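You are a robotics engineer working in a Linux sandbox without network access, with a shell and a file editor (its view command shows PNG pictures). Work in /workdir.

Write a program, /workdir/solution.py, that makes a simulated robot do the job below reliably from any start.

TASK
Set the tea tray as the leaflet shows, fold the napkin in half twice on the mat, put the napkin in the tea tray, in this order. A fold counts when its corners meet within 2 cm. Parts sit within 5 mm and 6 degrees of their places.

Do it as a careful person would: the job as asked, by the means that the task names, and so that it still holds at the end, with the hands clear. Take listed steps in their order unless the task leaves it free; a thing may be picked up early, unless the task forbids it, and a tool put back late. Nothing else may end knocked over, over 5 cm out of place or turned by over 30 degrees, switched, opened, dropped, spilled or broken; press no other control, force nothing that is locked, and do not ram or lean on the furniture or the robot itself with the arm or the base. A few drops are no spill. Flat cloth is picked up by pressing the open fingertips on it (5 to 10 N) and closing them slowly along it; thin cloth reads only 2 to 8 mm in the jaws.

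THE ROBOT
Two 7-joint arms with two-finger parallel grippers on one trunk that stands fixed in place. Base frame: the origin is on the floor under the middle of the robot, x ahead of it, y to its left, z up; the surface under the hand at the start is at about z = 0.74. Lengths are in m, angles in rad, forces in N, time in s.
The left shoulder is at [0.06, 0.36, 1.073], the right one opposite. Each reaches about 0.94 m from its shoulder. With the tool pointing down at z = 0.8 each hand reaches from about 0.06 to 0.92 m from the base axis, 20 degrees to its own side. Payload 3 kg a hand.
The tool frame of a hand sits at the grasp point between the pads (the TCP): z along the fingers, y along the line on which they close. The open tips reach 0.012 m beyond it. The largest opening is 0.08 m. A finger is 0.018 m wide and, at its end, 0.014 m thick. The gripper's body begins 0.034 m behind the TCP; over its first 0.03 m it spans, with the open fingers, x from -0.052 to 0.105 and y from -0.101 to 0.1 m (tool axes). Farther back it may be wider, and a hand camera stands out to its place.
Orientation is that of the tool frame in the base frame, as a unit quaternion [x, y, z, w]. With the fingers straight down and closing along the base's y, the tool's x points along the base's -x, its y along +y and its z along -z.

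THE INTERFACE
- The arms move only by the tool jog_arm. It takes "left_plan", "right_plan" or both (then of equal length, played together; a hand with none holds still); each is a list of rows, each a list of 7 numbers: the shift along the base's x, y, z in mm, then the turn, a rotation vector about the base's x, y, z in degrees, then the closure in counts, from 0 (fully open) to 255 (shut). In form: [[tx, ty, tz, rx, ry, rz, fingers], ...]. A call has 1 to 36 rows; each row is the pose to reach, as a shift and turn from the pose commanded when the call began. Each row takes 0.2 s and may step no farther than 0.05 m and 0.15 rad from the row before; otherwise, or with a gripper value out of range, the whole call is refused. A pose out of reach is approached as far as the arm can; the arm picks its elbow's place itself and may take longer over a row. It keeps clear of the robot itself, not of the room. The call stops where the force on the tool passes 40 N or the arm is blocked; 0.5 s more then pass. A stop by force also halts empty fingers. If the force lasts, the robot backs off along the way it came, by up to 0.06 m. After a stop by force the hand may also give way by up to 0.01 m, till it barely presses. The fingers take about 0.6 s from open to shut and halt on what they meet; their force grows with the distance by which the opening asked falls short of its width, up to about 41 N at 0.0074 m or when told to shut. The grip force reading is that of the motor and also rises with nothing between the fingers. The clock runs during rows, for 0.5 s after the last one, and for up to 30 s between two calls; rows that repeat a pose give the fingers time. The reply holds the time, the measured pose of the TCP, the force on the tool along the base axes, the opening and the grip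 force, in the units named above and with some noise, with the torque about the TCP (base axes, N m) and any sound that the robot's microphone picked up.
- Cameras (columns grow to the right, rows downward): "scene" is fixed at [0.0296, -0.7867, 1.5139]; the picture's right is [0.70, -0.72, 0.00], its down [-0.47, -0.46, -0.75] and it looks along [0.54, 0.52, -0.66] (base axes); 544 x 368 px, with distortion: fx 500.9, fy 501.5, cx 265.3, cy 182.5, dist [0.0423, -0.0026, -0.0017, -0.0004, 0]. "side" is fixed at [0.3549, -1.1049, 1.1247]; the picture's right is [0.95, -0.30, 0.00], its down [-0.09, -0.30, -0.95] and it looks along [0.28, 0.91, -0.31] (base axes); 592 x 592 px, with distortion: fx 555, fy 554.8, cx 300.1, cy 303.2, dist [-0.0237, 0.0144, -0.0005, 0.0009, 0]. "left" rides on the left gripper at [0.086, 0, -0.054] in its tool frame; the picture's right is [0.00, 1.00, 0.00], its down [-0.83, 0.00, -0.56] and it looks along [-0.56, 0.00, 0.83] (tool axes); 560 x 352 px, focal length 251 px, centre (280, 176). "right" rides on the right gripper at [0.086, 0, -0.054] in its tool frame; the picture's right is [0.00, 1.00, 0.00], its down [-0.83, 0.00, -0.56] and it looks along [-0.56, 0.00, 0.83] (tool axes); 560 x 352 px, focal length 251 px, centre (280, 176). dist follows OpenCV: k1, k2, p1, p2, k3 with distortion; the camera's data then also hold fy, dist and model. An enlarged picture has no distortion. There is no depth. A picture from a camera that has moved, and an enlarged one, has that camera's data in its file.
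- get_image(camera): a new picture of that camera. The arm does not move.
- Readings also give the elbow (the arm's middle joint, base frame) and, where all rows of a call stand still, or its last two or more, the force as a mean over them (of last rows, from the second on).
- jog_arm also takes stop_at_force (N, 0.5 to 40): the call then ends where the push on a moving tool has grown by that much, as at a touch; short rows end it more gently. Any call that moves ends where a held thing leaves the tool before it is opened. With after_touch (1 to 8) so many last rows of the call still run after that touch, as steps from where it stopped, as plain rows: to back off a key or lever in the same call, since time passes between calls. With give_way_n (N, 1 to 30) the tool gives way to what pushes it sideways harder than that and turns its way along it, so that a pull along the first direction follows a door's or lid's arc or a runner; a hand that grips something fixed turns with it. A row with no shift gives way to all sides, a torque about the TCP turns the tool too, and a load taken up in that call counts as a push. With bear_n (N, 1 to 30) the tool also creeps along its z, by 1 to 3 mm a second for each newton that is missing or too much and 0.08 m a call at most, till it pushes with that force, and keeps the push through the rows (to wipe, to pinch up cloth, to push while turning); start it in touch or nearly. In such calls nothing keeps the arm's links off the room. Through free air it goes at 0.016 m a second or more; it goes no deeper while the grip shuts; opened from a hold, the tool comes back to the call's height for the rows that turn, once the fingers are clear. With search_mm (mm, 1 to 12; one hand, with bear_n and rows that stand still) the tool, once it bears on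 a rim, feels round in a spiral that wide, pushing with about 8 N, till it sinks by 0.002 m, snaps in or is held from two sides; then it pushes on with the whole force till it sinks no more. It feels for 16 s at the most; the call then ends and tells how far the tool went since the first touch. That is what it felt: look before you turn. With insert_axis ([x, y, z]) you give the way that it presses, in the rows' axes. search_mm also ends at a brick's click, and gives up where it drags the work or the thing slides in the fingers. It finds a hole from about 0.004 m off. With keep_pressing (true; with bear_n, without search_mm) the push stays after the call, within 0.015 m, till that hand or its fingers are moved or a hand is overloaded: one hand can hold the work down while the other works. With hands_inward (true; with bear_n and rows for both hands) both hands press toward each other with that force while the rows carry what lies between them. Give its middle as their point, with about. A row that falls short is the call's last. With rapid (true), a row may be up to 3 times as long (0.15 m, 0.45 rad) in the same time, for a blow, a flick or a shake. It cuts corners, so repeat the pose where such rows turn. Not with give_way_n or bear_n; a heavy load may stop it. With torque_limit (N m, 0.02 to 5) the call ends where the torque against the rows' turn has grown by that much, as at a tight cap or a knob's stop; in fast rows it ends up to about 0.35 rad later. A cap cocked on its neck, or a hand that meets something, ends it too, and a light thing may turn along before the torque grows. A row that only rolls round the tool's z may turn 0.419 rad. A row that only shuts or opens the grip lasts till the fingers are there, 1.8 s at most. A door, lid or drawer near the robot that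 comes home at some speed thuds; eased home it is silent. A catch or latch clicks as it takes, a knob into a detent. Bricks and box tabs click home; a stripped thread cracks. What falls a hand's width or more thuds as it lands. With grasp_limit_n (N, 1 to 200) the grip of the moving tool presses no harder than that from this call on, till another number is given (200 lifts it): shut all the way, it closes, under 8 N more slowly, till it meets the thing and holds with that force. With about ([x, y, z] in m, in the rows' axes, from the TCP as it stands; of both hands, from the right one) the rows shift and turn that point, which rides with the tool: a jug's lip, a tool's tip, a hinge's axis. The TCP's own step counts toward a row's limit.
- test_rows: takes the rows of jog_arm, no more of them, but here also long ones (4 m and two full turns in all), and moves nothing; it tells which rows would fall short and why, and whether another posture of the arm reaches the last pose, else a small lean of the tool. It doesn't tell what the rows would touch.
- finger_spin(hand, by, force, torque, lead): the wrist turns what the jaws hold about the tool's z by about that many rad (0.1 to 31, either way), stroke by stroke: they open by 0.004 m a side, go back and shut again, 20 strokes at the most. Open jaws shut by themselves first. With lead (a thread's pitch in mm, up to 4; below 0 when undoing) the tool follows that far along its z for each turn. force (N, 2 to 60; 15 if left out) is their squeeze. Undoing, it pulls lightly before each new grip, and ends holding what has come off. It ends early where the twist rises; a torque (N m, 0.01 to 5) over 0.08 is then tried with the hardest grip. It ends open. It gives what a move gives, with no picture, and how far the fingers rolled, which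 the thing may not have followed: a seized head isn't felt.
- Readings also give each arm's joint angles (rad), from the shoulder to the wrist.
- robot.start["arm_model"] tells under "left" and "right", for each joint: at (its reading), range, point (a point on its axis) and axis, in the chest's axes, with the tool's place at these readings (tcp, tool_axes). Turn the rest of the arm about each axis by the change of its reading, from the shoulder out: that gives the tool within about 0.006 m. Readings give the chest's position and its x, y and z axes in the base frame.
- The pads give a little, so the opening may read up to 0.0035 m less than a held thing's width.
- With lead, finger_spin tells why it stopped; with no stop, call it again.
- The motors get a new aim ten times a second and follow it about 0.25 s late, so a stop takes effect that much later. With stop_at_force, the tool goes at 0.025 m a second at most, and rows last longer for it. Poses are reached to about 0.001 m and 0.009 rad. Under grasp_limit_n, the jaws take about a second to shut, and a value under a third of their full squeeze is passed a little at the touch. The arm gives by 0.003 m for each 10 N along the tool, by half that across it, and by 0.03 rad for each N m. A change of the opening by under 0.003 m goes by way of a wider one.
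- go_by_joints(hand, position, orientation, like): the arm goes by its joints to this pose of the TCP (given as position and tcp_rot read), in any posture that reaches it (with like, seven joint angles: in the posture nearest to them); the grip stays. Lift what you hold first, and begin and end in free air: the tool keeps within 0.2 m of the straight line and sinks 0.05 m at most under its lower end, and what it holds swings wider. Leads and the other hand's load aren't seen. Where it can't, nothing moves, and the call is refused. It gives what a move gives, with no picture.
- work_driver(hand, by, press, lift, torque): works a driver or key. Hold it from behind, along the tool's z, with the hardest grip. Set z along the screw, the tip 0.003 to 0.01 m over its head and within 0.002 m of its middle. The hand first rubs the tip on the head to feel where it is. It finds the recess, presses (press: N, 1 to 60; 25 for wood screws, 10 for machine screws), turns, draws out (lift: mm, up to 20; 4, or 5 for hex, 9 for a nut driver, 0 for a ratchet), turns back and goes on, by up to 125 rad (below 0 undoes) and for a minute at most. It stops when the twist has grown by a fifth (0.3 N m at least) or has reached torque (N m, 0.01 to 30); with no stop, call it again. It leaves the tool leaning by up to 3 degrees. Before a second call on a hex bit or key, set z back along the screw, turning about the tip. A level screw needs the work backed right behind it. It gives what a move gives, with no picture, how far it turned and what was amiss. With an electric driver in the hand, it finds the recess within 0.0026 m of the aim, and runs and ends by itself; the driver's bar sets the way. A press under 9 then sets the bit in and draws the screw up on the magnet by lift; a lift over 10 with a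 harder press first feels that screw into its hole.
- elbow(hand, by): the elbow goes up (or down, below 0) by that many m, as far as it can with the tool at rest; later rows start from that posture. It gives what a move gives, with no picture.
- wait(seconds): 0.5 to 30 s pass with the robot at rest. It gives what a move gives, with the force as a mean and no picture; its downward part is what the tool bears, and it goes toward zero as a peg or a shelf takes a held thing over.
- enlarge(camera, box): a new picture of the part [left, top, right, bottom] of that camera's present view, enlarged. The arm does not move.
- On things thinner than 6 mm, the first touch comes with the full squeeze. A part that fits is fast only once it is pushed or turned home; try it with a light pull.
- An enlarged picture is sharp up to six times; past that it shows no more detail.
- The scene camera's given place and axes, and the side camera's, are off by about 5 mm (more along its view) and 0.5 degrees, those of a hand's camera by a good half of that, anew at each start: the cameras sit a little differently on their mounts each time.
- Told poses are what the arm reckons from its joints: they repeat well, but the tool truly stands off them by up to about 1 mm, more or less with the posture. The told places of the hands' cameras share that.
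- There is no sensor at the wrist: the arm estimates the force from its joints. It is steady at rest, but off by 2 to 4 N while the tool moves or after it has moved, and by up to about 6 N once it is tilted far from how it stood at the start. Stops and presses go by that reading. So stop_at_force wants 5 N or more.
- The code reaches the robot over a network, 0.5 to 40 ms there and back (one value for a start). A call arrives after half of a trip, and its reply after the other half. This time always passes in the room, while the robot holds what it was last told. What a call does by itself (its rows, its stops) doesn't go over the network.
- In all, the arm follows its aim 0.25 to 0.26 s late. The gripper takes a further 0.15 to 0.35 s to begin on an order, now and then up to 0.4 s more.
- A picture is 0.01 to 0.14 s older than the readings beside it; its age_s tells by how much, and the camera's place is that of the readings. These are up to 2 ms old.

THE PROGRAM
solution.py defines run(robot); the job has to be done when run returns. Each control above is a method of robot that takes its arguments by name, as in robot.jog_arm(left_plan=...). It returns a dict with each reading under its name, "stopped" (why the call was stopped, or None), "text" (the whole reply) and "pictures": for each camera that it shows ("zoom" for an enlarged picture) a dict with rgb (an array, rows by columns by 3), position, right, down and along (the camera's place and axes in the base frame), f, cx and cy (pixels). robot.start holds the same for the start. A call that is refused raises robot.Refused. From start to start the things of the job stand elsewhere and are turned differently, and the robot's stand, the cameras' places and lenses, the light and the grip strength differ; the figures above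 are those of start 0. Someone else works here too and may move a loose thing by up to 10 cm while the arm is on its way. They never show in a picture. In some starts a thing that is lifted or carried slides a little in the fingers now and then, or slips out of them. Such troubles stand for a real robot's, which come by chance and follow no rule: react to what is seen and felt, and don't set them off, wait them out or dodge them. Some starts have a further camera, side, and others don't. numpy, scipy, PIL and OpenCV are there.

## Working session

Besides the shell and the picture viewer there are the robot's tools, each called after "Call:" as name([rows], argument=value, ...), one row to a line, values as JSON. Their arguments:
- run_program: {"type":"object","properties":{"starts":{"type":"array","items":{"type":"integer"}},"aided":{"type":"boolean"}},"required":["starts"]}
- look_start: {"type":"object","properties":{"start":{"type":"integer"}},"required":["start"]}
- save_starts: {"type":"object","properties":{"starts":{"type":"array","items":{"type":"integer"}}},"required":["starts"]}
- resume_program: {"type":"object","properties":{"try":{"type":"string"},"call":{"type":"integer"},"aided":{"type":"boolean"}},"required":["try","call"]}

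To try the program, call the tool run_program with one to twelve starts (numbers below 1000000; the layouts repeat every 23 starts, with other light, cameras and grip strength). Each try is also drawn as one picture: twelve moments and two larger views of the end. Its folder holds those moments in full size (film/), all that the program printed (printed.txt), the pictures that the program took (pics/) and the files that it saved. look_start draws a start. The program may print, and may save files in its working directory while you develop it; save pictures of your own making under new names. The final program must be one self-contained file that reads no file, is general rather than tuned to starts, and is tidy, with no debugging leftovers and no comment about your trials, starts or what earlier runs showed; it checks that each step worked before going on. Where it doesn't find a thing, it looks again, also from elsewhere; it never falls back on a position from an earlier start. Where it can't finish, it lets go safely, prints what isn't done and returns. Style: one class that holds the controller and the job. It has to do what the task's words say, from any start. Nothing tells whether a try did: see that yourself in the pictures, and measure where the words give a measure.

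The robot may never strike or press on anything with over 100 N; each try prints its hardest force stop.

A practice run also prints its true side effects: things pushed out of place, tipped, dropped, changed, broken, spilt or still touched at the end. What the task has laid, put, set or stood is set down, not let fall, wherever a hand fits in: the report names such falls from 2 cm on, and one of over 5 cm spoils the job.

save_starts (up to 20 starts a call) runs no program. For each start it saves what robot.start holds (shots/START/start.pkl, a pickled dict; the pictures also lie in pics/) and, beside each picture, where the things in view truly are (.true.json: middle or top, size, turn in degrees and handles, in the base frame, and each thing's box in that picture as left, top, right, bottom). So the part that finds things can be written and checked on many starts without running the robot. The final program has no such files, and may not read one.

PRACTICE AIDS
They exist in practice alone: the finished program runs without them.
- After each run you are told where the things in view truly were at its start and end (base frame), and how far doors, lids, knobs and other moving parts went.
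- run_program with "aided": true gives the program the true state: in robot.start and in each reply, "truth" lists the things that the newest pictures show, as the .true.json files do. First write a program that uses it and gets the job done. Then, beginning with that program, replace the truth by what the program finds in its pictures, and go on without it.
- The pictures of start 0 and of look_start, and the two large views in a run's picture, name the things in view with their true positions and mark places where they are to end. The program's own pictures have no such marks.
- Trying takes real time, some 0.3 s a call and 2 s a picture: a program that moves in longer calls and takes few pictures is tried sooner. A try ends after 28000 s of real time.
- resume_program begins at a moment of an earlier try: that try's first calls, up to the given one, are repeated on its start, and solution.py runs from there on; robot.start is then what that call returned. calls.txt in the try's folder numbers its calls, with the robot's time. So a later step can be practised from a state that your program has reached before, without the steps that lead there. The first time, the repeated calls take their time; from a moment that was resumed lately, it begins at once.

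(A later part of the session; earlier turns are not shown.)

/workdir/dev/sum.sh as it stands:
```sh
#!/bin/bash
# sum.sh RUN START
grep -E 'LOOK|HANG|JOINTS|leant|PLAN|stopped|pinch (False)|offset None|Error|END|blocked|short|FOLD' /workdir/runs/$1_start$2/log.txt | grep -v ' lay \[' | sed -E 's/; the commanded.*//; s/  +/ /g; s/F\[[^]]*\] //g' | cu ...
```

Call:
run_program(starts=[9,15,1,16,0,3,2,4,10,5,12,21], aided=true)

```text
start 9: the program ran to its end; ended at 187 s after 79 calls; force stops 0; side effects: none; picture: runs/050_start9/film.png
truly, at the start (base frame, m): tea tray middle [0.512, -0.371, 0.751], turned -162.0 degrees; tea caddy middle [0.826, 0.295, 0.776], turned -46.0 degrees; sugar tin middle [0.432, 0.463, 0.767], turned 3.0 degrees; milk powder tin middle [0.66, 0.414, 0.765], turned -51.0 degrees; enamel cup middle [0.539, 0.498, 0.771], turned 101.0 degrees; napkin middle [0.502, 0.113, 0.76], its own corners [[0.448, 0.207, 0.744], [0.479, 0.094, 0.744], [0.543, -0.033, 0.744], [0.547, 0.193, 0.744]], 31% lying open; mat top [0.52, 0.095, 0.743], turned -90.0 degrees; tea tray top [0.548, -0.36, 0.746], turned -162.0 degrees; tea tray leaflet middle [0.849, -0.033, 0.873], turned -99.0 degrees
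truly, at the end (base frame, m): tea tray middle [0.512, -0.371, 0.751], turned -162.0 degrees; tea caddy middle [0.826, 0.295, 0.776], turned -46.0 degrees; sugar tin middle [0.432, 0.463, 0.767], turned 3.0 degrees; milk powder tin middle [0.66, 0.414, 0.765], turned -51.0 degrees; enamel cup middle [0.539, 0.498, 0.771], turned 101.0 degrees; napkin middle [0.544, 0.081, 0.747], its own corners [[0.63, -0.006, 0.744], [0.616, 0.247, 0.744], [0.352, 0.196, 0.746], [0.448, -0.106, 0.756]], 77% lying open; mat top [0.52, 0.095, 0.743], turned -90.0 degrees; tea tray top [0.548, -0.36, 0.746], turned -162.0 degrees

start 15: the program ran to its end; ended at 189 s after 79 calls; force stops 1, the hardest at 40 N; side effects: none; picture: runs/050_start15/film.png
truly, at the start (base frame, m): tea tray middle [0.613, -0.407, 0.751], turned 161.0 degrees; tea caddy middle [0.832, 0.212, 0.776], turned 48.0 degrees; sugar tin middle [0.476, 0.47, 0.767], turned 87.0 degrees; milk powder tin middle [0.41, 0.349, 0.765], turned -97.0 degrees; enamel cup middle [0.493, 0.38, 0.771], turned -169.0 degrees; napkin middle [0.537, 0.023, 0.762], its own corners [[0.48, 0.088, 0.744], [0.494, -0.015, 0.744], [0.633, -0.075, 0.744], [0.542, 0.106, 0.744]], 30% lying open; mat top [0.57, 0.045, 0.743], turned -90.0 degrees; tea tray top [0.649, -0.419, 0.746], turned 161.0 degrees; tea tray leaflet middle [0.912, -0.065, 0.873], turned -90.0 degrees
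truly, at the end (base frame, m): tea tray middle [0.613, -0.407, 0.751], turned 161.0 degrees; tea caddy middle [0.832, 0.212, 0.776], turned 48.0 degrees; sugar tin middle [0.476, 0.47, 0.767], turned 87.0 degrees; milk powder tin middle [0.41, 0.349, 0.765], turned -97.0 degrees; enamel cup middle [0.493, 0.38, 0.771], turned -169.0 degrees; napkin middle [0.566, 0.056, 0.747], its own corners [[0.721, -0.102, 0.747], [0.73, 0.201, 0.753], [0.413, 0.23, 0.744], [0.425, -0.097, 0.755]], 89% lying open; mat top [0.57, 0.045, 0.743], turned -90.0 degrees; tea tray top [0.649, -0.419, 0.746], turned 161.0 degrees

start 1: the program ran to its end; ended at 166 s after 70 calls; force stops 0; side effects: none; picture: runs/050_start1/film.png
truly, at the start (base frame, m): tea tray middle [0.684, 0.454, 0.751], turned -78.0 degrees; tea caddy middle [0.867, -0.374, 0.776], turned -127.0 degrees; sugar tin middle [0.777, -0.448, 0.767], turned 17.0 degrees; milk powder tin middle [0.691, -0.345, 0.765], turned 46.0 degrees; enamel cup middle [0.564, -0.432, 0.771], turned 130.0 degrees; napkin middle [0.728, -0.033, 0.761], its own corners [[0.774, -0.114, 0.745], [0.736, -0.011, 0.744], [0.603, 0.085, 0.745], [0.727, -0.104, 0.744]], 29% lying open; mat top [0.73, -0.045, 0.743], turned 90.0 degrees; tea tray top [0.676, 0.492, 0.746], turned -78.0 degrees; tea tray leaflet middle [0.378, 0.017, 0.873], turned 91.0 degrees
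truly, at the end (base frame, m): tea tray middle [0.684, 0.454, 0.751], turned -78.0 degrees; tea caddy middle [0.867, -0.374, 0.776], turned -127.0 degrees; sugar tin middle [0.777, -0.448, 0.767], turned 17.0 degrees; milk powder tin middle [0.691, -0.345, 0.765], turned 46.0 degrees; enamel cup middle [0.564, -0.432, 0.771], turned 130.0 degrees; napkin middle [0.642, 0.003, 0.751], its own corners [[0.775, 0.058, 0.745], [0.683, 0.034, 0.75], [0.545, -0.181, 0.744], [0.794, -0.094, 0.744]], 51% lying open; mat top [0.73, -0.045, 0.743], turned 90.0 degrees; tea tray top [0.676, 0.492, 0.746], turned -78.0 degrees; tea tray leaflet middle [0.378, 0.017, 0.873], turned 91.0 degrees

start 16: the program ran to its end; ended at 238 s after 95 calls; force stops 3, the hardest at 40 N; side effects: none; picture: runs/050_start16/film.png
truly, at the start (base frame, m): tea tray middle [0.69, 0.423, 0.751], turned -111.0 degrees; tea caddy middle [0.543, -0.36, 0.776], turned -133.0 degrees; sugar tin middle [0.873, -0.379, 0.767], turned -111.0 degrees; milk powder tin middle [0.638, -0.333, 0.765], turned -53.0 degrees; enamel cup middle [0.726, -0.443, 0.771], turned 105.0 degrees; napkin middle [0.754, -0.08, 0.76], its own corners [[0.759, -0.162, 0.748], [0.778, -0.063, 0.743], [0.75, 0.057, 0.744], [0.673, -0.167, 0.744]], 31% lying open; mat top [0.73, -0.045, 0.743], turned 90.0 degrees; tea tray top [0.704, 0.458, 0.746], turned -111.0 degrees; tea tray leaflet middle [0.384, 0.138, 0.873], turned 88.0 degrees
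truly, at the end (base frame, m): tea tray middle [0.69, 0.423, 0.751], turned -111.0 degrees; tea caddy middle [0.543, -0.36, 0.776], turned -133.0 degrees; sugar tin middle [0.873, -0.379, 0.767], turned -111.0 degrees; milk powder tin middle [0.638, -0.333, 0.765], turned -53.0 degrees; enamel cup middle [0.726, -0.443, 0.771], turned 105.0 degrees; napkin middle [0.672, -0.013, 0.748], its own corners [[0.528, -0.187, 0.751], [0.836, -0.12, 0.744], [0.786, 0.087, 0.744], [0.639, 0.053, 0.744]], 69% lying open; mat top [0.73, -0.045, 0.743], turned 90.0 degrees; tea tray top [0.704, 0.458, 0.746], turned -111.0 degrees; tea tray leaflet middle [0.384, 0.138, 0.873], turned 88.0 degrees

start 0: the program ran to its end; ended at 184 s after 84 calls; force stops 1, the hardest at 40 N; side effects: none; picture: runs/050_start0/film.png
truly, at the start (base frame, m): tea tray middle [0.597, -0.429, 0.751], turned 28.0 degrees; tea caddy middle [0.768, 0.355, 0.776], turned -107.0 degrees; sugar tin middle [0.587, 0.372, 0.767], turned 173.0 degrees; milk powder tin middle [0.488, 0.379, 0.765], turned 177.0 degrees; enamel cup middle [0.672, 0.409, 0.771], turned 69.0 degrees; napkin middle [0.58, 0.03, 0.762], its own corners [[0.534, 0.124, 0.744], [0.552, 0.016, 0.744], [0.627, 0.014, 0.773], [0.614, 0.112, 0.747]], 24% lying open; mat top [0.57, 0.045, 0.743], turned -90.0 degrees; tea tray top [0.564, -0.446, 0.746], turned 28.0 degrees; tea tray leaflet middle [0.925, -0.056, 0.873], turned -87.0 degrees
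truly, at the end (base frame, m): tea tray middle [0.597, -0.429, 0.751], turned 28.0 degrees; tea caddy middle [0.768, 0.355, 0.776], turned -107.0 degrees; sugar tin middle [0.587, 0.372, 0.767], turned 173.0 degrees; milk powder tin middle [0.488, 0.379, 0.765], turned 177.0 degrees; enamel cup middle [0.672, 0.409, 0.771], turned 69.0 degrees; napkin middle [0.597, 0.021, 0.748], its own corners [[0.465, 0.164, 0.744], [0.452, -0.115, 0.744], [0.754, -0.123, 0.744], [0.747, 0.159, 0.762]], 79% lying open; mat top [0.57, 0.045, 0.743], turned -90.0 degrees; tea tray top [0.564, -0.446, 0.746], turned 28.0 degrees

start 3: the program ran to its end; ended at 151 s after 75 calls; force stops 0; side effects: none; picture: runs/050_start3/film.png
truly, at the start (base frame, m): tea tray middle [0.44, -0.398, 0.751], turned 165.0 degrees; tea caddy middle [0.376, 0.415, 0.776], turned 141.0 degrees; sugar tin middle [0.282, 0.432, 0.767], turned -170.0 degrees; milk powder tin middle [0.479, 0.425, 0.765], turned -119.0 degrees; enamel cup middle [0.625, 0.362, 0.771], turned 33.0 degrees; napkin middle [0.421, 0.071, 0.76], its own corners [[0.376, 0.168, 0.772], [0.395, 0.063, 0.744], [0.468, 0.043, 0.774], [0.491, 0.142, 0.744]], 24% lying open; tea tray top [0.477, -0.408, 0.746], turned 165.0 degrees; tea tray leaflet middle [0.74, 0.064, 0.873], turned -95.0 degrees
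truly, at the end (base frame, m): tea tray middle [0.44, -0.398, 0.751], turned 165.0 degrees; tea caddy middle [0.376, 0.415, 0.776], turned 141.0 degrees; sugar tin middle [0.282, 0.432, 0.767], turned -170.0 degrees; milk powder tin middle [0.479, 0.425, 0.765], turned -119.0 degrees; enamel cup middle [0.625, 0.362, 0.771], turned 33.0 degrees; napkin middle [0.353, 0.237, 0.771], its own corners [[0.315, 0.239, 0.75], [0.272, 0.164, 0.744], [0.366, 0.204, 0.743], [0.439, 0.268, 0.746]], 20% lying open; mat top [0.42, 0.095, 0.743], turned -90.0 degrees; tea tray top [0.477, -0.408, 0.746], turned 165.0 degrees

start 2: the program ran to its end; ended at 188 s after 80 calls; force stops 0; side effects: none; picture: runs/050_start2/film.png
truly, at the start (base frame, m): tea tray middle [0.731, 0.409, 0.751], turned -26.0 degrees; tea caddy middle [0.552, -0.464, 0.776], turned 92.0 degrees; sugar tin middle [0.766, -0.436, 0.767], turned 144.0 degrees; milk powder tin middle [0.892, -0.476, 0.765], turned 69.0 degrees; enamel cup middle [0.677, -0.463, 0.771], turned -82.0 degrees; napkin middle [0.714, -0.052, 0.762], its own corners [[0.793, -0.143, 0.744], [0.757, -0.035, 0.744], [0.72, 0.043, 0.749], [0.647, -0.117, 0.744]], 28% lying open; mat top [0.73, -0.095, 0.743], turned 90.0 degrees; tea tray top [0.697, 0.425, 0.746], turned -26.0 degrees; tea tray leaflet middle [0.416, -0.03, 0.873], turned 91.0 degrees
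truly, at the end (base frame, m): tea tray middle [0.731, 0.409, 0.751], turned -26.0 degrees; tea caddy middle [0.552, -0.464, 0.776], turned 92.0 degrees; sugar tin middle [0.766, -0.436, 0.767], turned 144.0 degrees; milk powder tin middle [0.892, -0.476, 0.765], turned 69.0 degrees; enamel cup middle [0.677, -0.463, 0.771], turned -82.0 degrees; napkin middle [0.698, 0.033, 0.749], its own corners [[0.561, -0.124, 0.744], [0.849, -0.124, 0.744], [0.84, 0.171, 0.762], [0.572, 0.178, 0.741]], 75% lying open; mat top [0.73, -0.095, 0.743], turned 90.0 degrees; tea tray top [0.697, 0.425, 0.746], turned -26.0 degrees; tea tray leaflet middle [0.416, -0.03, 0.873], turned 91.0 degrees

start 4: the program ran to its end; ended at 117 s after 52 calls; force stops 0; side effects: tea leaflet is still touched; tray napkin is still touched; picture: runs/050_start4/film.png
truly, at the start (base frame, m): tea tray middle [0.698, 0.378, 0.751], turned 105.0 degrees; tea caddy middle [0.536, -0.421, 0.776], turned 146.0 degrees; sugar tin middle [0.739, -0.474, 0.767], turned 135.0 degrees; milk powder tin middle [0.846, -0.482, 0.765], turned -22.0 degrees; enamel cup middle [0.644, -0.411, 0.771], turned -82.0 degrees; napkin middle [0.751, -0.073, 0.761], its own corners [[0.847, -0.113, 0.752], [0.792, -0.038, 0.744], [0.681, 0.076, 0.744], [0.717, -0.169, 0.744]], 31% lying open; mat top [0.73, -0.095, 0.743], turned 90.0 degrees; tea tray top [0.708, 0.341, 0.746], turned 105.0 degrees; tea tray leaflet middle [0.385, 0.062, 0.873], turned 93.0 degrees
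truly, at the end (base frame, m): tea tray middle [0.698, 0.378, 0.751], turned 105.0 degrees; tea caddy middle [0.536, -0.421, 0.776], turned 146.0 degrees; sugar tin middle [0.739, -0.474, 0.767], turned 135.0 degrees; milk powder tin middle [0.846, -0.482, 0.765], turned -22.0 degrees; enamel cup middle [0.644, -0.411, 0.771], turned -82.0 degrees; napkin middle [0.494, -0.122, 0.782], its own corners [[0.54, -0.142, 0.759], [0.54, -0.05, 0.741], [0.566, -0.091, 0.756], [0.467, -0.149, 0.741]], 13% lying open; mat top [0.73, -0.095, 0.743], turned 90.0 degrees; tea tray top [0.708, 0.341, 0.746], turned 105.0 degrees; tea tray leaflet middle [0.385, 0.062, 0.873], turned 93.0 degrees
Refused('row 1 steps farther than a row can; nothing moved')

start 10: the program ran to its end; ended at 180 s after 80 calls; force stops 0; side effects: none; picture: runs/050_start10/film.png
truly, at the start (base frame, m): tea tray middle [0.68, -0.398, 0.751], turned -83.0 degrees; tea caddy middle [0.859, 0.368, 0.776], turned 49.0 degrees; sugar tin middle [0.7, 0.322, 0.767], turned 26.0 degrees; milk powder tin middle [0.553, 0.413, 0.765], turned 97.0 degrees; enamel cup middle [0.709, 0.435, 0.771], turned 96.0 degrees; napkin middle [0.694, 0.019, 0.763], its own corners [[0.615, 0.078, 0.753], [0.672, -0.026, 0.744], [0.82, -0.076, 0.745], [0.682, 0.105, 0.745]], 29% lying open; mat top [0.67, 0.045, 0.743], turned -90.0 degrees; tea tray top [0.676, -0.36, 0.746], turned -83.0 degrees; tea tray leaflet middle [0.998, -0.202, 0.873], turned -94.0 degrees
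truly, at the end (base frame, m): tea tray middle [0.68, -0.398, 0.751], turned -83.0 degrees; tea caddy middle [0.859, 0.368, 0.776], turned 49.0 degrees; sugar tin middle [0.7, 0.322, 0.767], turned 26.0 degrees; milk powder tin middle [0.553, 0.413, 0.765], turned 97.0 degrees; enamel cup middle [0.709, 0.435, 0.771], turned 96.0 degrees; napkin middle [0.644, 0.01, 0.748], its own corners [[0.507, 0.154, 0.766], [0.511, -0.123, 0.744], [0.786, -0.164, 0.744], [0.791, 0.164, 0.744]], 80% lying open; mat top [0.67, 0.045, 0.743], turned -90.0 degrees; tea tray top [0.676, -0.36, 0.746], turned -83.0 degrees

start 5: the program ran to its end; ended at 160 s after 70 calls; force stops 0; side effects: none; picture: runs/050_start5/film.png
truly, at the start (base frame, m): tea tray middle [0.637, 0.391, 0.751], turned 179.0 degrees; tea caddy middle [0.519, -0.362, 0.776], turned -153.0 degrees; sugar tin middle [0.727, -0.33, 0.767], turned 19.0 degrees; milk powder tin middle [0.916, -0.387, 0.765], turned 103.0 degrees; enamel cup middle [0.696, -0.436, 0.771], turned 84.0 degrees; napkin middle [0.742, -0.022, 0.762], its own corners [[0.837, -0.035, 0.748], [0.761, 0.011, 0.743], [0.693, 0.004, 0.777], [0.753, -0.072, 0.744]], 25% lying open; tea tray top [0.675, 0.391, 0.746], turned 179.0 degrees; tea tray leaflet middle [0.393, -0.007, 0.873], turned 98.0 degrees
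truly, at the end (base frame, m): tea tray middle [0.637, 0.391, 0.751], turned 179.0 degrees; tea caddy middle [0.519, -0.362, 0.776], turned -153.0 degrees; sugar tin middle [0.727, -0.33, 0.767], turned 19.0 degrees; milk powder tin middle [0.916, -0.387, 0.765], turned 103.0 degrees; enamel cup middle [0.696, -0.436, 0.771], turned 84.0 degrees; napkin middle [0.682, 0.014, 0.748], its own corners [[0.854, 0.172, 0.744], [0.796, -0.123, 0.744], [0.566, -0.147, 0.747], [0.546, 0.158, 0.744]], 75% lying open; mat top [0.73, -0.045, 0.743], turned 90.0 degrees; tea tray top [0.675, 0.391, 0.746], turned 179.0 degrees; tea tray leaflet middle [0.393, -0.007, 0.873], turned 98.0 degrees

start 12: the program ran to its end; ended at 235 s after 95 calls; force stops 5, the hardest at 40 N; side effects: none; picture: runs/050_start12/film.png
truly, at the start (base frame, m): tea tray middle [0.538, -0.429, 0.751], turned 173.0 degrees; tea caddy middle [0.767, 0.29, 0.776], turned -11.0 degrees; sugar tin middle [0.332, 0.351, 0.767], turned 143.0 degrees; milk powder tin middle [0.381, 0.45, 0.765], turned 150.0 degrees; enamel cup middle [0.498, 0.413, 0.771], turned -53.0 degrees; napkin middle [0.47, -0.009, 0.762], its own corners [[0.446, 0.087, 0.744], [0.443, -0.019, 0.744], [0.497, -0.168, 0.744], [0.514, 0.058, 0.744]], 28% lying open; mat top [0.47, 0.045, 0.743], turned -90.0 degrees; tea tray top [0.576, -0.434, 0.746], turned 173.0 degrees; tea tray leaflet middle [0.805, -0.039, 0.873], turned -92.0 degrees
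truly, at the end (base frame, m): tea tray middle [0.538, -0.429, 0.751], turned 173.0 degrees; tea caddy middle [0.767, 0.29, 0.776], turned -11.0 degrees; sugar tin middle [0.332, 0.351, 0.767], turned 143.0 degrees; milk powder tin middle [0.381, 0.45, 0.765], turned 150.0 degrees; enamel cup middle [0.498, 0.413, 0.771], turned -53.0 degrees; napkin middle [0.481, 0.243, 0.748], its own corners [[0.639, 0.238, 0.744], [0.322, 0.241, 0.744], [0.329, 0.194, 0.76], [0.619, 0.193, 0.756]], 34% lying open; mat top [0.47, 0.045, 0.743], turned -90.0 degrees; tea tray top [0.576, -0.434, 0.746], turned 173.0 degrees

start 21: the program ran to its end; ended at 177 s after 79 calls; force stops 0; side effects: none; picture: runs/050_start21/film.png
truly, at the start (base frame, m): tea tray middle [0.687, 0.353, 0.751], turned 158.0 degrees; tea caddy middle [0.527, -0.487, 0.776], turned -28.0 degrees; sugar tin middle [0.714, -0.503, 0.767], turned -19.0 degrees; milk powder tin middle [0.841, -0.55, 0.765], turned 166.0 degrees; enamel cup middle [0.719, -0.422, 0.771], turned -174.0 degrees; napkin middle [0.751, -0.171, 0.761], its own corners [[0.81, -0.255, 0.744], [0.8, -0.148, 0.744], [0.73, -0.128, 0.789], [0.709, -0.276, 0.744]], 28% lying open; mat top [0.73, -0.145, 0.743], turned 90.0 degrees; tea tray top [0.722, 0.339, 0.746], turned 158.0 degrees; tea tray leaflet middle [0.421, -0.066, 0.873], turned 88.0 degrees
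truly, at the end (base frame, m): tea tray middle [0.687, 0.353, 0.751], turned 158.0 degrees; tea caddy middle [0.527, -0.487, 0.776], turned -28.0 degrees; sugar tin middle [0.714, -0.503, 0.767], turned -19.0 degrees; milk powder tin middle [0.841, -0.55, 0.765], turned 166.0 degrees; enamel cup middle [0.719, -0.422, 0.771], turned -174.0 degrees; napkin middle [0.716, -0.018, 0.747], its own corners [[0.867, 0.151, 0.741], [0.563, 0.105, 0.744], [0.554, -0.176, 0.75], [0.838, -0.145, 0.745]], 85% lying open; mat top [0.73, -0.145, 0.743], turned 90.0 degrees; tea tray top [0.722, 0.339, 0.746], turned 158.0 degrees; tea tray leaflet middle [0.421, -0.066, 0.873], turned 88.0 degrees
```

```bash
cd /workdir; for s in 9 15 0 10 12 3; do echo "== $s"; dev/sum.sh 050 $s 190; done
```

```text
== 9
 21.5 #15 LOOK p9 area 0.30 0.96RR[4, 3]
 PLAN rope cost -0.17 site [0.5605, 0.2957, 90.0857] l [0.554 0.004] 73>-90 t-12 L12
 HANG z [0.766, 0.911, 1.171, 0.906] sides [0.182, 0.278, 0.267, 0.164] [2.4]
 56.1 #27 LOOK p11 area 0.45 0.85WW[2, 7] 0.80WW[7, 2]
 PLAN sheet cost 1.19 site [0.4352, 0.0992, 165.0857] r [0.48 0.019] 17>30 t0 L12 l [0.563 0.293] -97>-60 t0 L12
 HANG z [0.864, 0.83, 1.06, 1.001] sides [0.312, 0.234, 0.263, 0.158] [1.4, 2.6]
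 92.9 #43 LOOK p14 area 0.67 0.88WW[2, 3] 0.82WR[8, 6]
 PLAN sheet cost 1.46 site [0.6508, 0.0958, 0.0857] l [0.692 0.097] -167>-135 t-12 L12 r [ 0.543 -0.061] 93>135 t0 L0
 HANG z [0.975, 1.034, 0.803, 0.831] sides [0.283, 0.239, 0.209, 0.146] [1.9, 1.8]
 142.0 #62 LOOK p17 area 0.70 0.93RR[7, 8] 0.81WW[1, 5] 0.56RR[9, 3]
 PLAN sheet cost 1.39 site [0.487, 0.1912, 105.0857] r [0.412 0.176] -41>-30 t0 L0 l [0.654 0.181] -137>-120 t22 L25
 HANG z [0.809, 1.053, 1.068, 0.775] sides [0.256, 0.303, 0.301, 0.171] [1.9, 11.0]
 JOINTS go_by_joints right [0.7, -0.6, -0.5, 2.2, -0.3, 1.4, -0.5] [0.2, -0.5, -0.1, 2.2, -0.0, 1.4, -0.7] None
 187.2 #79 LOOK p20 area 0.80 0.93RW[8, 9]
END 187.2 {tea caddy:[0.826, 0.2963, 0.74], sugar tin:[0.4314, 0.4627, 0.74], milk powder tin:[0.6597, 0.4141, 0.74], enamel cup:[0.5385, 0.4991, 0.74]} [0.5133, -0.3706, 198.1]
== 15
 19.9 #15 LOOK p9 area 0.30 0.96RR[3, 1] 0.78WW[1, 1] 0.77RW[1, 1]
 PLAN sheet cost 0.34 site [0.7001, 0.045, 0.0828] l [0.566 0.084] -40>-135 t0 L0 r [ 0.629 -0.039] 95>135 t0 L0
 HANG z [0.897, 0.806, 1.073, 1.008] sides [0.282, 0.295, 0.269, 0.156] [2.1, 2.1]
 64.6 #34 LOOK p12 area 0.65 0.94WR[9, 7] 0.86RR[4, 9] 0.61WR[1, 1] 0.60WW[1, 1]
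 PLAN sheet cost 0.17 site [0.4602, 0.0147, 180.0828] r [ 0.701 -0.074] 126>45 t0 L12 l [0.457 0.027] 19>-45 t0 L12
 HANG z [0.76, 1.075, 1.061, 0.815] sides [0.318, 0.295, 0.248, 0.267] [2.1, 1.5]
 . l[0.4607, 0.1393, 0.7589] w0.0015 g41.3 r[0.4601, -0.1099, 0.7585] w0.0021 g40.9 stopped in row 3 (left hand): the force on the tool passed its limit at 40 N (the readings are from after 
 102.8 #49 LOOK p15 area 0.92 0.98WW[9, 9] 0.95WR[9, 9] 0.88RR[5, 9] 0.67RW[4, 1]
 PLAN sheet cost 0.04 site [0.4602, 0.0147, 180.0828] r [ 0.455 -0.115] 37>45 t-12 L12 l [0.455 0.15 ] -38>-45 t-12 L12
 HANG z [0.76, 1.07, 1.052, 0.814] sides [0.313, 0.296, 0.239, 0.266] [2.3, 1.7]
 143.2 #64 LOOK p18 area 0.92 0.98WW[9, 9] 0.88WR[9, 9] 0.74RR[6, 9]
 PLAN sheet cost 0.47 site [0.7001, 0.045, 0.0828] l [0.457 0.142] -36>-135 t0 L0 r [0.729 0.163] 230>135 t-24 L24
 HANG z [1.059, 1.089, 0.767, 0.798] sides [0.293, 0.324, 0.323, 0.269] [1.7, 1.7]
 189.3 #79 LOOK p21 area 0.92 0.95RR[9, 9] 0.91WR[9, 9] 0.90RW[2, 9] 0.89WW[9, 5]
END 189.3 {tea caddy:[0.8302, 0.2106, 0.74], sugar tin:[0.4745, 0.4693, 0.74], milk powder tin:[0.4085, 0.3483, 0.74], enamel cup:[0.4921, 0.3794, 0.74]} [0.6143, -0.4067, 161.55]
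== 0
 20.0 #15 LOOK p9 area 0.25 0.93RW[2, 5] 0.58WW[1, 1]
 PLAN rope cost -0.08 site [0.6222, 0.2374, 74.8668] l [0.615 0.078] -84>-105 t0 L0
 HANG z [0.877, 0.762, 0.882, 1.2] sides [0.149, 0.19, 0.324, 0.325] [1.8]
 JOINTS go_by_joints left [0.2, -0.3, 0.4, 2.3, -0.1, 0.5, -2.7] [0.0, -0.3, 0.6, 2.3, -0.0, 0.5, -2.8] None
 53.9 #28 LOOK p11 area 0.45 0.63WW[0, 5]
 PLAN triangle cost 0.00 site [0.675, 0.0441, -0.1332] l [0.627 0.247] -111>-90 t0 L0 r [ 0.597 -0.122] 71>90 t0 L0
 HANG z [0.77, 0.947, 0.794, 1.0] sides [0.271, 0.235, 0.301, 0.299] [2.2, 1.4]
 85.0 #43 LOOK p14 area 0.51 0.97WW[9, 9] 0.89WR[2, 9] 0.61WW[9, 1]
 PLAN sheet cost -0.14 site [0.4599, 0.0146, 179.8668] r [ 0.633 -0.137] 82>45 t0 L12 l [0.478 0.05 ] -3>-45 t0 L12
 . l[0.4807, 0.0476, 0.7574] w0.0112 g0.2 r[0.6338, -0.1344, 0.7576] w0.0119 g0.9 stopped in row 7 (right hand): the held thing left the tool
 HANG z [1.062, 1.071, 0.795, 0.806] sides [0.272, 0.28, 0.313, 0.264] [2.5, 1.8]
 . l[0.4606, 0.1405, 0.7582] w0.0079 g0.4 r[0.46, -0.1115, 0.7593] w0.009 g0.0 stopped in row 2 (left hand): the force on the tool passed its limit at 40 N (the readings are from after the s
 JOINTS go_by_joints left [-0.1, 0.7, 0.7, 1.1, 0.1, 1.7, 1.1] [-0.0, 0.6, 0.6, 1.1, 0.1, 1.7, 1.1] None
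 127.4 #64 LOOK p17 area 0.91 0.94RW[9, 9] 0.91RR[1, 3] 0.66WR[7, 9]
 PLAN sheet cost -0.17 site [0.7199, 0.014, -0.1332] l [0.721 0.143] -131>-135 t0 L0 r [ 0.721 -0.141] 129>135 t0 L0
 HANG z [0.797, 0.803, 1.071, 1.078] sides [0.269, 0.283, 0.291, 0.287] [2.2, 1.8]
 JOINTS go_by_joints left [-0.8, -0.6, 0.6, 2.2, 0.4, 1.5, -1.1] [-0.2, -0.5, 0.2, 2.2, 0.1, 1.4, -0.8] None
 183.8 #84 LOOK p20 area 0.83 0.83RR[7, 7] 0.70WW[1, 2] 0.68WW[0, 8] 0.62RR[1, 4]
END 183.8 {tea caddy:[0.7676, 0.3506, 0.74], sugar tin:[0.5881, 0.3716, 0.74], milk powder tin:[0.4878, 0.3771, 0.74], enamel cup:[0.6725, 0.4075, 0.74]} [0.595, -0.429, 27.375]
== 10
 JOINTS go_by_joints left [0.1, 0.2, 0.4, 1.8, -0.2, 0.8, -2.8] [0.1, 0.2, 0.4, 1.8, -0.2, 0.8, -2.8] None
 22.2 #16 LOOK p9 area 0.29 0.99RR[4, 3] 0.84RW[1, 1] 0.74WW[2, 2]
 NOPLAN sheet 2
 PLAN rope cost 0.35 site [0.5701, 0.2179, 120.0] r [0.706 0.079] -47>-60 t11 L18
 HANG z [0.945, 0.824, 0.913, 1.18] sides [0.163, 0.136, 0.27, 0.238] [2.1]
 JOINTS go_by_joints left [0.1, 0.2, 0.6, 1.7, -0.7, 1.1, -1.6] [0.2, 0.2, 0.5, 1.7, -0.7, 1.1, -1.7] None
 58.5 #29 LOOK p11 area 0.50 0.95WR[3, 6]
 PLAN triangle cost 0.06 site [0.7751, 0.0447, -0.0] l [0.573 0.229] -49>-90 t0 L0 r [ 0.78 -0.054] 128>90 t-12 L12
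 HANG z [0.791, 1.008, 0.819, 1.016] sides [0.314, 0.313, 0.271, 0.305] [2.9, 2.2]
 104.8 #47 LOOK p14 area 0.50 0.95WW[8, 6] 0.72WW[6, 1]
 PLAN sheet cost 0.43 site [0.5201, 0.0147, 180.0] r [ 0.791 -0.137] 100>45 t0 L32 l [0.598 0.049] 3>-45 t0 L22
 HANG z [1.077, 1.078, 0.805, 0.799] sides [0.257, 0.273, 0.294, 0.284] [2.1, 2.2]
 JOINTS go_by_joints left [0.3, 0.6, 0.7, 1.2, -0.8, 1.6, -1.2] [0.3, 0.6, 0.7, 1.2, -0.9, 1.7, -1.1] None
 144.0 #64 LOOK p17 area 0.77 0.90WW[6, 3]
 PLAN sheet cost 1.20 site [0.5201, 0.0147, 180.0] r [ 0.532 -0.105] 44>45 t0 L32 l [0.52 0.143] -38>-45 t0 L22
 HANG z [1.076, 1.032, 0.823, 0.825] sides [0.246, 0.221, 0.317, 0.259] [1.7, 2.1]
 JOINTS go_by_joints left [0.2, 0.6, 0.7, 1.2, -0.9, 1.7, -1.1] [0.2, 0.6, 0.7, 1.2, -0.9, 1.7, -1.1] None
 179.6 #80 LOOK p20 area 0.82 0.96RR[8, 7] 0.89WW[2, 2] 0.58WW[1, 2]
END 179.6 {tea caddy:[0.855, 0.3645, 0.74], sugar tin:[0.6988, 0.3199, 0.74], milk powder tin:[0.5524, 0.4106, 0.74], enamel cup:[0.7083, 0.4331, 0.74]} [0.681, -0.395, 276.725]
== 12
 19.4 #15 LOOK p9 area 0.28 0.94RR[4, 4] 0.56RW[0, 5]
 PLAN rope cost -0.05 site [0.5809, -0.1483, 285.0042] r [ 0.507 -0.133] 69>105 t0 L12
 . r[0.4741, 0.2118, 1.186] w0.0022 g44.0 right hand out of reach, approached as far as the arm can: row 23 (row 23: the arm would meet the other arm; short by 0.027 m and 0.087 rad)
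 HANG z [0.791, 0.909, 1.193, 0.906] sides [0.176, 0.297, 0.308, 0.193] [2.2]
 JOINTS go_by_joints right [-0.5, -0.5, 0.4, 2.2, 0.2, 1.4, -0.9] [-0.1, -0.5, 0.1, 2.2, 0.1, 1.4, -0.8] None
 52.4 #28 LOOK p11 area 0.37 0.95WW[2, 2] 0.83WW[3, 3]
 PLAN sheet cost 0.93 site [0.6191, -0.0451, 0.0042] l [0.565 0.12 ] -135>-135 t0 L24 r [ 0.581 -0.159] 97>135 t0 L0
 HANG z [0.815, 0.809, 1.068, 1.023] sides [0.299, 0.268, 0.302, 0.211] [1.6, 2.2]
 . l[0.6196, 0.0787, 0.7568] w0.0095 g0.9 r[0.6195, -0.1702, 0.7558] w0.0083 g0.1 stopped in row 2 (left hand): the force on the tool passed its limit at 40 N (the readings are from after th
 JOINTS go_by_joints left [0.3, 0.0, 0.7, 1.9, -0.6, 1.2, -1.4] [0.1, 0.1, 0.9, 1.9, -0.6, 1.2, -1.4] None
 99.8 #45 LOOK p14 area 0.76 0.97WW[9, 7] 0.91WR[8, 9] 0.65WW[2, 2]
 PLAN sheet cost 0.25 site [0.4555, 0.2305, 105.0042] r [ 0.355 -0.132] 39>-30 t-12 L12 l [0.405 0.133] -60>-120 t-12 L12
 . l[0.4031, 0.131, 0.7581] w0.036 g0.3 r[0.3563, -0.1307, 0.7581] w0.0364 g0.1 stopped in row 3 (left hand): the force on the tool passed its limit at 40 N (the readings are from after the 
 . r[0.3559, -0.13, 0.7582] w0.0266 g0.0 stopped in row 4 (right hand): the force on the tool passed its limit at 40 N (the readings are from after the stop)
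 . r[0.356, -0.1306, 0.7581] w0.0146 g0.0 stopped in row 7 (right hand): the force on the tool passed its limit at 40 N (the readings are from after the stop)
 HANG z [1.068, 1.053, 0.798, 0.782] sides [0.27, 0.259, 0.307, 0.293] [1.6, 1.6]
 . l[0.5803, 0.2434, 0.788] w0.0016 g44.2 r[0.3368, 0.1813, 0.7842] w0.0016 g43.5 the left forearm leant on something, up to 37 N / hardest press of base, trunk or arm so far: 32 N / stopped
 . l[0.5803, 0.2445, 0.7587] w0.0016 g44.3 r[0.3389, 0.1802, 0.7581] w0.0016 g43.9 the left forearm leant on something, up to 12 N / hardest press of base, trunk or arm so far: 32 N
 . l[0.5813, 0.2426, 0.7561] w0.0043 g0.1 r[0.3376, 0.182, 0.7578] w0.0094 g0.1 hardest press of base, trunk or arm so far: 32 N / stopped in row 2 (left hand): the force on the tool passed 
 JOINTS go_by_joints left [-0.4, -0.5, 1.1, 2.2, -0.1, 1.1, -1.7] [0.0, -0.3, 0.7, 2.2, -0.4, 1.1, -1.5] None
 161.2 #72 LOOK p17 area 0.81 0.93RW[7, 9] 0.83RR[9, 4] 0.72WW[1, 3]
 PLAN sheet cost 0.58 site [0.4691, 0.0049, 270.0042] r [ 0.642 -0.025] -28>-45 t-12 L44 l [ 0.369 -0.066] 46>45 t0 L12
 . l[0.3507, 0.2179, 1.0788] w0.0022 g44.4 r[0.607, 0.233, 1.0779] w0.002 g44.0 the left forearm leant on something, up to 22 N / hardest press of base, trunk or arm so far: 32 N / stopped i
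 . l[0.3503, 0.218, 0.8632] w0.0022 g44.4 r[0.6077, 0.232, 0.8677] w0.002 g44.1 the left forearm leant on something, up to 15 N / hardest press of base, trunk or arm so far: 32 N
 . l[0.4121, 0.2767, 1.0329] w0.0461 g0.2 r[0.5563, 0.1684, 1.0] w0.0686 g0.1 the left forearm leant on something, up to 22 N / hardest press of base, trunk or arm so far: 32 N / stopped in 
 . l[0.5944, 0.2475, 1.1551] w0.079 g0.0 r[0.4703, -0.3285, 1.1189] w0.0799 g0.1 the left forearm leant on something, up to 20 N / hardest press of base, trunk or arm so far: 32 N
 JOINTS go_by_joints left [0.5, 0.4, -0.4, 1.4, 0.2, 2.0, 0.1] [0.0, 0.3, 0.2, 1.4, 0.0, 2.0, 0.2] None
 JOINTS go_by_joints right [-1.6, 1.2, 2.1, 2.3, -0.9, 1.7, 0.1] [0.1, -0.4, 0.0, 2.4, 0.0, 1.2, -0.7] None
 235.1 #95 LOOK p21 area 0.33 0.98WW[3, 1] 0.80RW[8, 2]
END 235.1 {tea caddy:[0.7662, 0.2902, 0.74], sugar tin:[0.3323, 0.3533, 0.74], milk powder tin:[0.3798, 0.4487, 0.74], enamel cup:[0.497, 0.4121, 0.74]} [0.5377, -0.4296, 173.075]
== 3
 21.7 #15 LOOK p9 area 0.25 0.98RW[2, 5]
 PLAN rope cost -0.06 site [0.4924, 0.2879, 74.8986] l [0.48 0.109] -105>-105 t-12 L12
 HANG z [0.917, 0.783, 0.914, 1.15] sides [0.178, 0.178, 0.274, 0.27] [1.9]
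 54.0 #27 LOOK p11 area 0.33 0.71WW[1, 1] 0.58WW[1, 1]
 PLAN rope cost 1.03 site [0.4917, -0.0985, 284.8986] r [ 0.365 -0.017] 73>105 t-12 L12
 . r[0.371, 0.1129, 1.1371] w0.0019 g21.5 right hand out of reach, approached as far as the arm can: row 15 (row 15: the arm would meet the other arm; short by 0.017 m and 0.017 rad)
 HANG z [0.897, 1.074, 0.835, 0.752] sides [0.182, 0.256, 0.103, 0.215] [1.9]
 . r[0.3711, 0.1127, 1.1371] w0.0019 g22.1 right hand out of reach, approached as far as the arm can: row 1 (row 1: the arm would meet the other arm; short by 0.03 m and 0.087 rad)
 JOINTS go_by_joints left [-0.0, 0.1, 0.4, 1.8, 0.3, 1.7, 0.7] [-0.0, 0.1, 0.4, 1.8, 0.3, 1.7, 0.7] None
 JOINTS go_by_joints left [-0.1, -0.3, 0.4, 2.1, 0.4, 1.7, 0.6] [-0.1, -0.3, 0.5, 2.1, 0.4, 1.7, 0.6] None
 93.2 #47 LOOK p14 area 0.20
 PLAN rope cost 1.75 site [0.4917, -0.0985, 284.8986] r [0.276 0.136] -17>105 t0 L12
 . r[0.3, 0.1761, 1.0697] w0.003 g22.1 right hand out of reach, approached as far as the arm can: row 12 (row 12: the arm would meet the other arm; short by 0.024 m and 0.105 rad)
 HANG z [0.85, 1.064, 0.879, 0.814] sides [0.214, 0.192, 0.07, 0.087] [3.0]
 . r[0.3006, 0.1771, 1.0705] w0.003 g22.1 right hand out of reach, approached as far as the arm can: row 1 (row 1: the arm would meet the other arm; short by 0.008 m and 0.122 rad)
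 . r[0.3006, 0.177, 1.0707] w0.0466 g0.0 right hand out of reach, approached as far as the arm can: row 1 (row 1: the arm would meet the other arm; short by 0.022 m and 0.0 rad)
 JOINTS go_by_joints left [-0.0, 0.1, 0.4, 1.8, 0.3, 1.7, 0.6] [-0.0, 0.1, 0.4, 1.8, 0.3, 1.7, 0.6] None
 123.9 #62 LOOK p17 area 0.23 0.64WW[3, 1]
 PLAN rope cost 1.75 site [0.4917, -0.0985, 284.8986] r [0.35 0.237] 213>105 t0 L12
 . r[0.3506, 0.2409, 0.9693] w0.0022 g22.2 right hand out of reach, approached as far as the arm can: row 8 (row 8: the arm would meet the other arm; short by 0.02 m and 0.052 rad)
 HANG z [0.783, 0.744, 0.744, 0.869] sides [0.109, 0.11, 0.149, 0.119] [2.2]
 . r[0.3509, 0.241, 0.9697] w0.0022 g22.0 right hand out of reach, approached as far as the arm can: row 1 (row 1: the arm would meet the other arm; short by 0.009 m and 0.122 rad)
 . r[0.3509, 0.2409, 0.9697] w0.0462 g0.0 right hand out of reach, approached as far as the arm can: row 1 (row 1: the arm would meet the other arm; short by 0.023 m and 0.0 rad)
 JOINTS go_by_joints right [1.5, -0.2, -0.5, 2.2, -0.7, 0.8, -2.0] [0.5, -0.2, 0.4, 2.3, -0.4, 0.7, -2.2] None
 151.0 #75 LOOK p19 area 0.22 0.69WW[1, 1]
END 151.0 {tea caddy:[0.3762, 0.4146, 0.74], sugar tin:[0.2865, 0.4327, 0.74], milk powder tin:[0.4792, 0.4235, 0.74], enamel cup:[0.626, 0.3609, 0.74]} [0.4393, -0.398, 165.1]
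```

```bash
cd /workdir; cat dev/looks.py; python3 dev/looks.py 050 5 9 15 0 10 2 21
```

```text
from pv import *
def view(f,res=.0016):
    J,p,T=load(f); t=T.get('napkin'); c=np.array(t['centre'][:2]) if t else (J.napkin.min(0)+J.napkin.max(0))/2; cl=J.flatten(p,c,.4)
    m=J.blobs((cl['layers'][...,0]>.5)&(J.room(at_height(cl['points'],.78),['tray'])>.004))[0]; J.describe(cl,ndimage.binary_fill_holes(m))
    return J,p,t,cl,draw(J,p,cl,t,half=(.21,.25),res=res)[0]
if __name__=='__main__':
    run,cols=sys.argv[1],int(sys.argv[2]); ims=[];lab=[]
    for a in sys.argv[3:]:
        s,_,ns=a.partition(':')
        fs=[find(run,s,n) for n in ns.split(',')] if ns and '-' not in ns else sorted(glob.glob(f'/workdir/runs/{run}_start{s}/p*look.pkl'))
        if '-' in ns: i,j=ns.split('-'); fs=fs[int(i or 0):int(j) if j else None]
        for f in fs:
            try: J,p,t,cl,im=view(f,1.6/1000*cols/5)
            except Exception as e: print(f,e); continue
            ims.append(im); lab.append(f"{s} {f.split('/')[-1][:4]} {cl['area']/.33**2:.2f}")
    mont(ims,cols,'/workdir/dev/a.png',1,lab)
```

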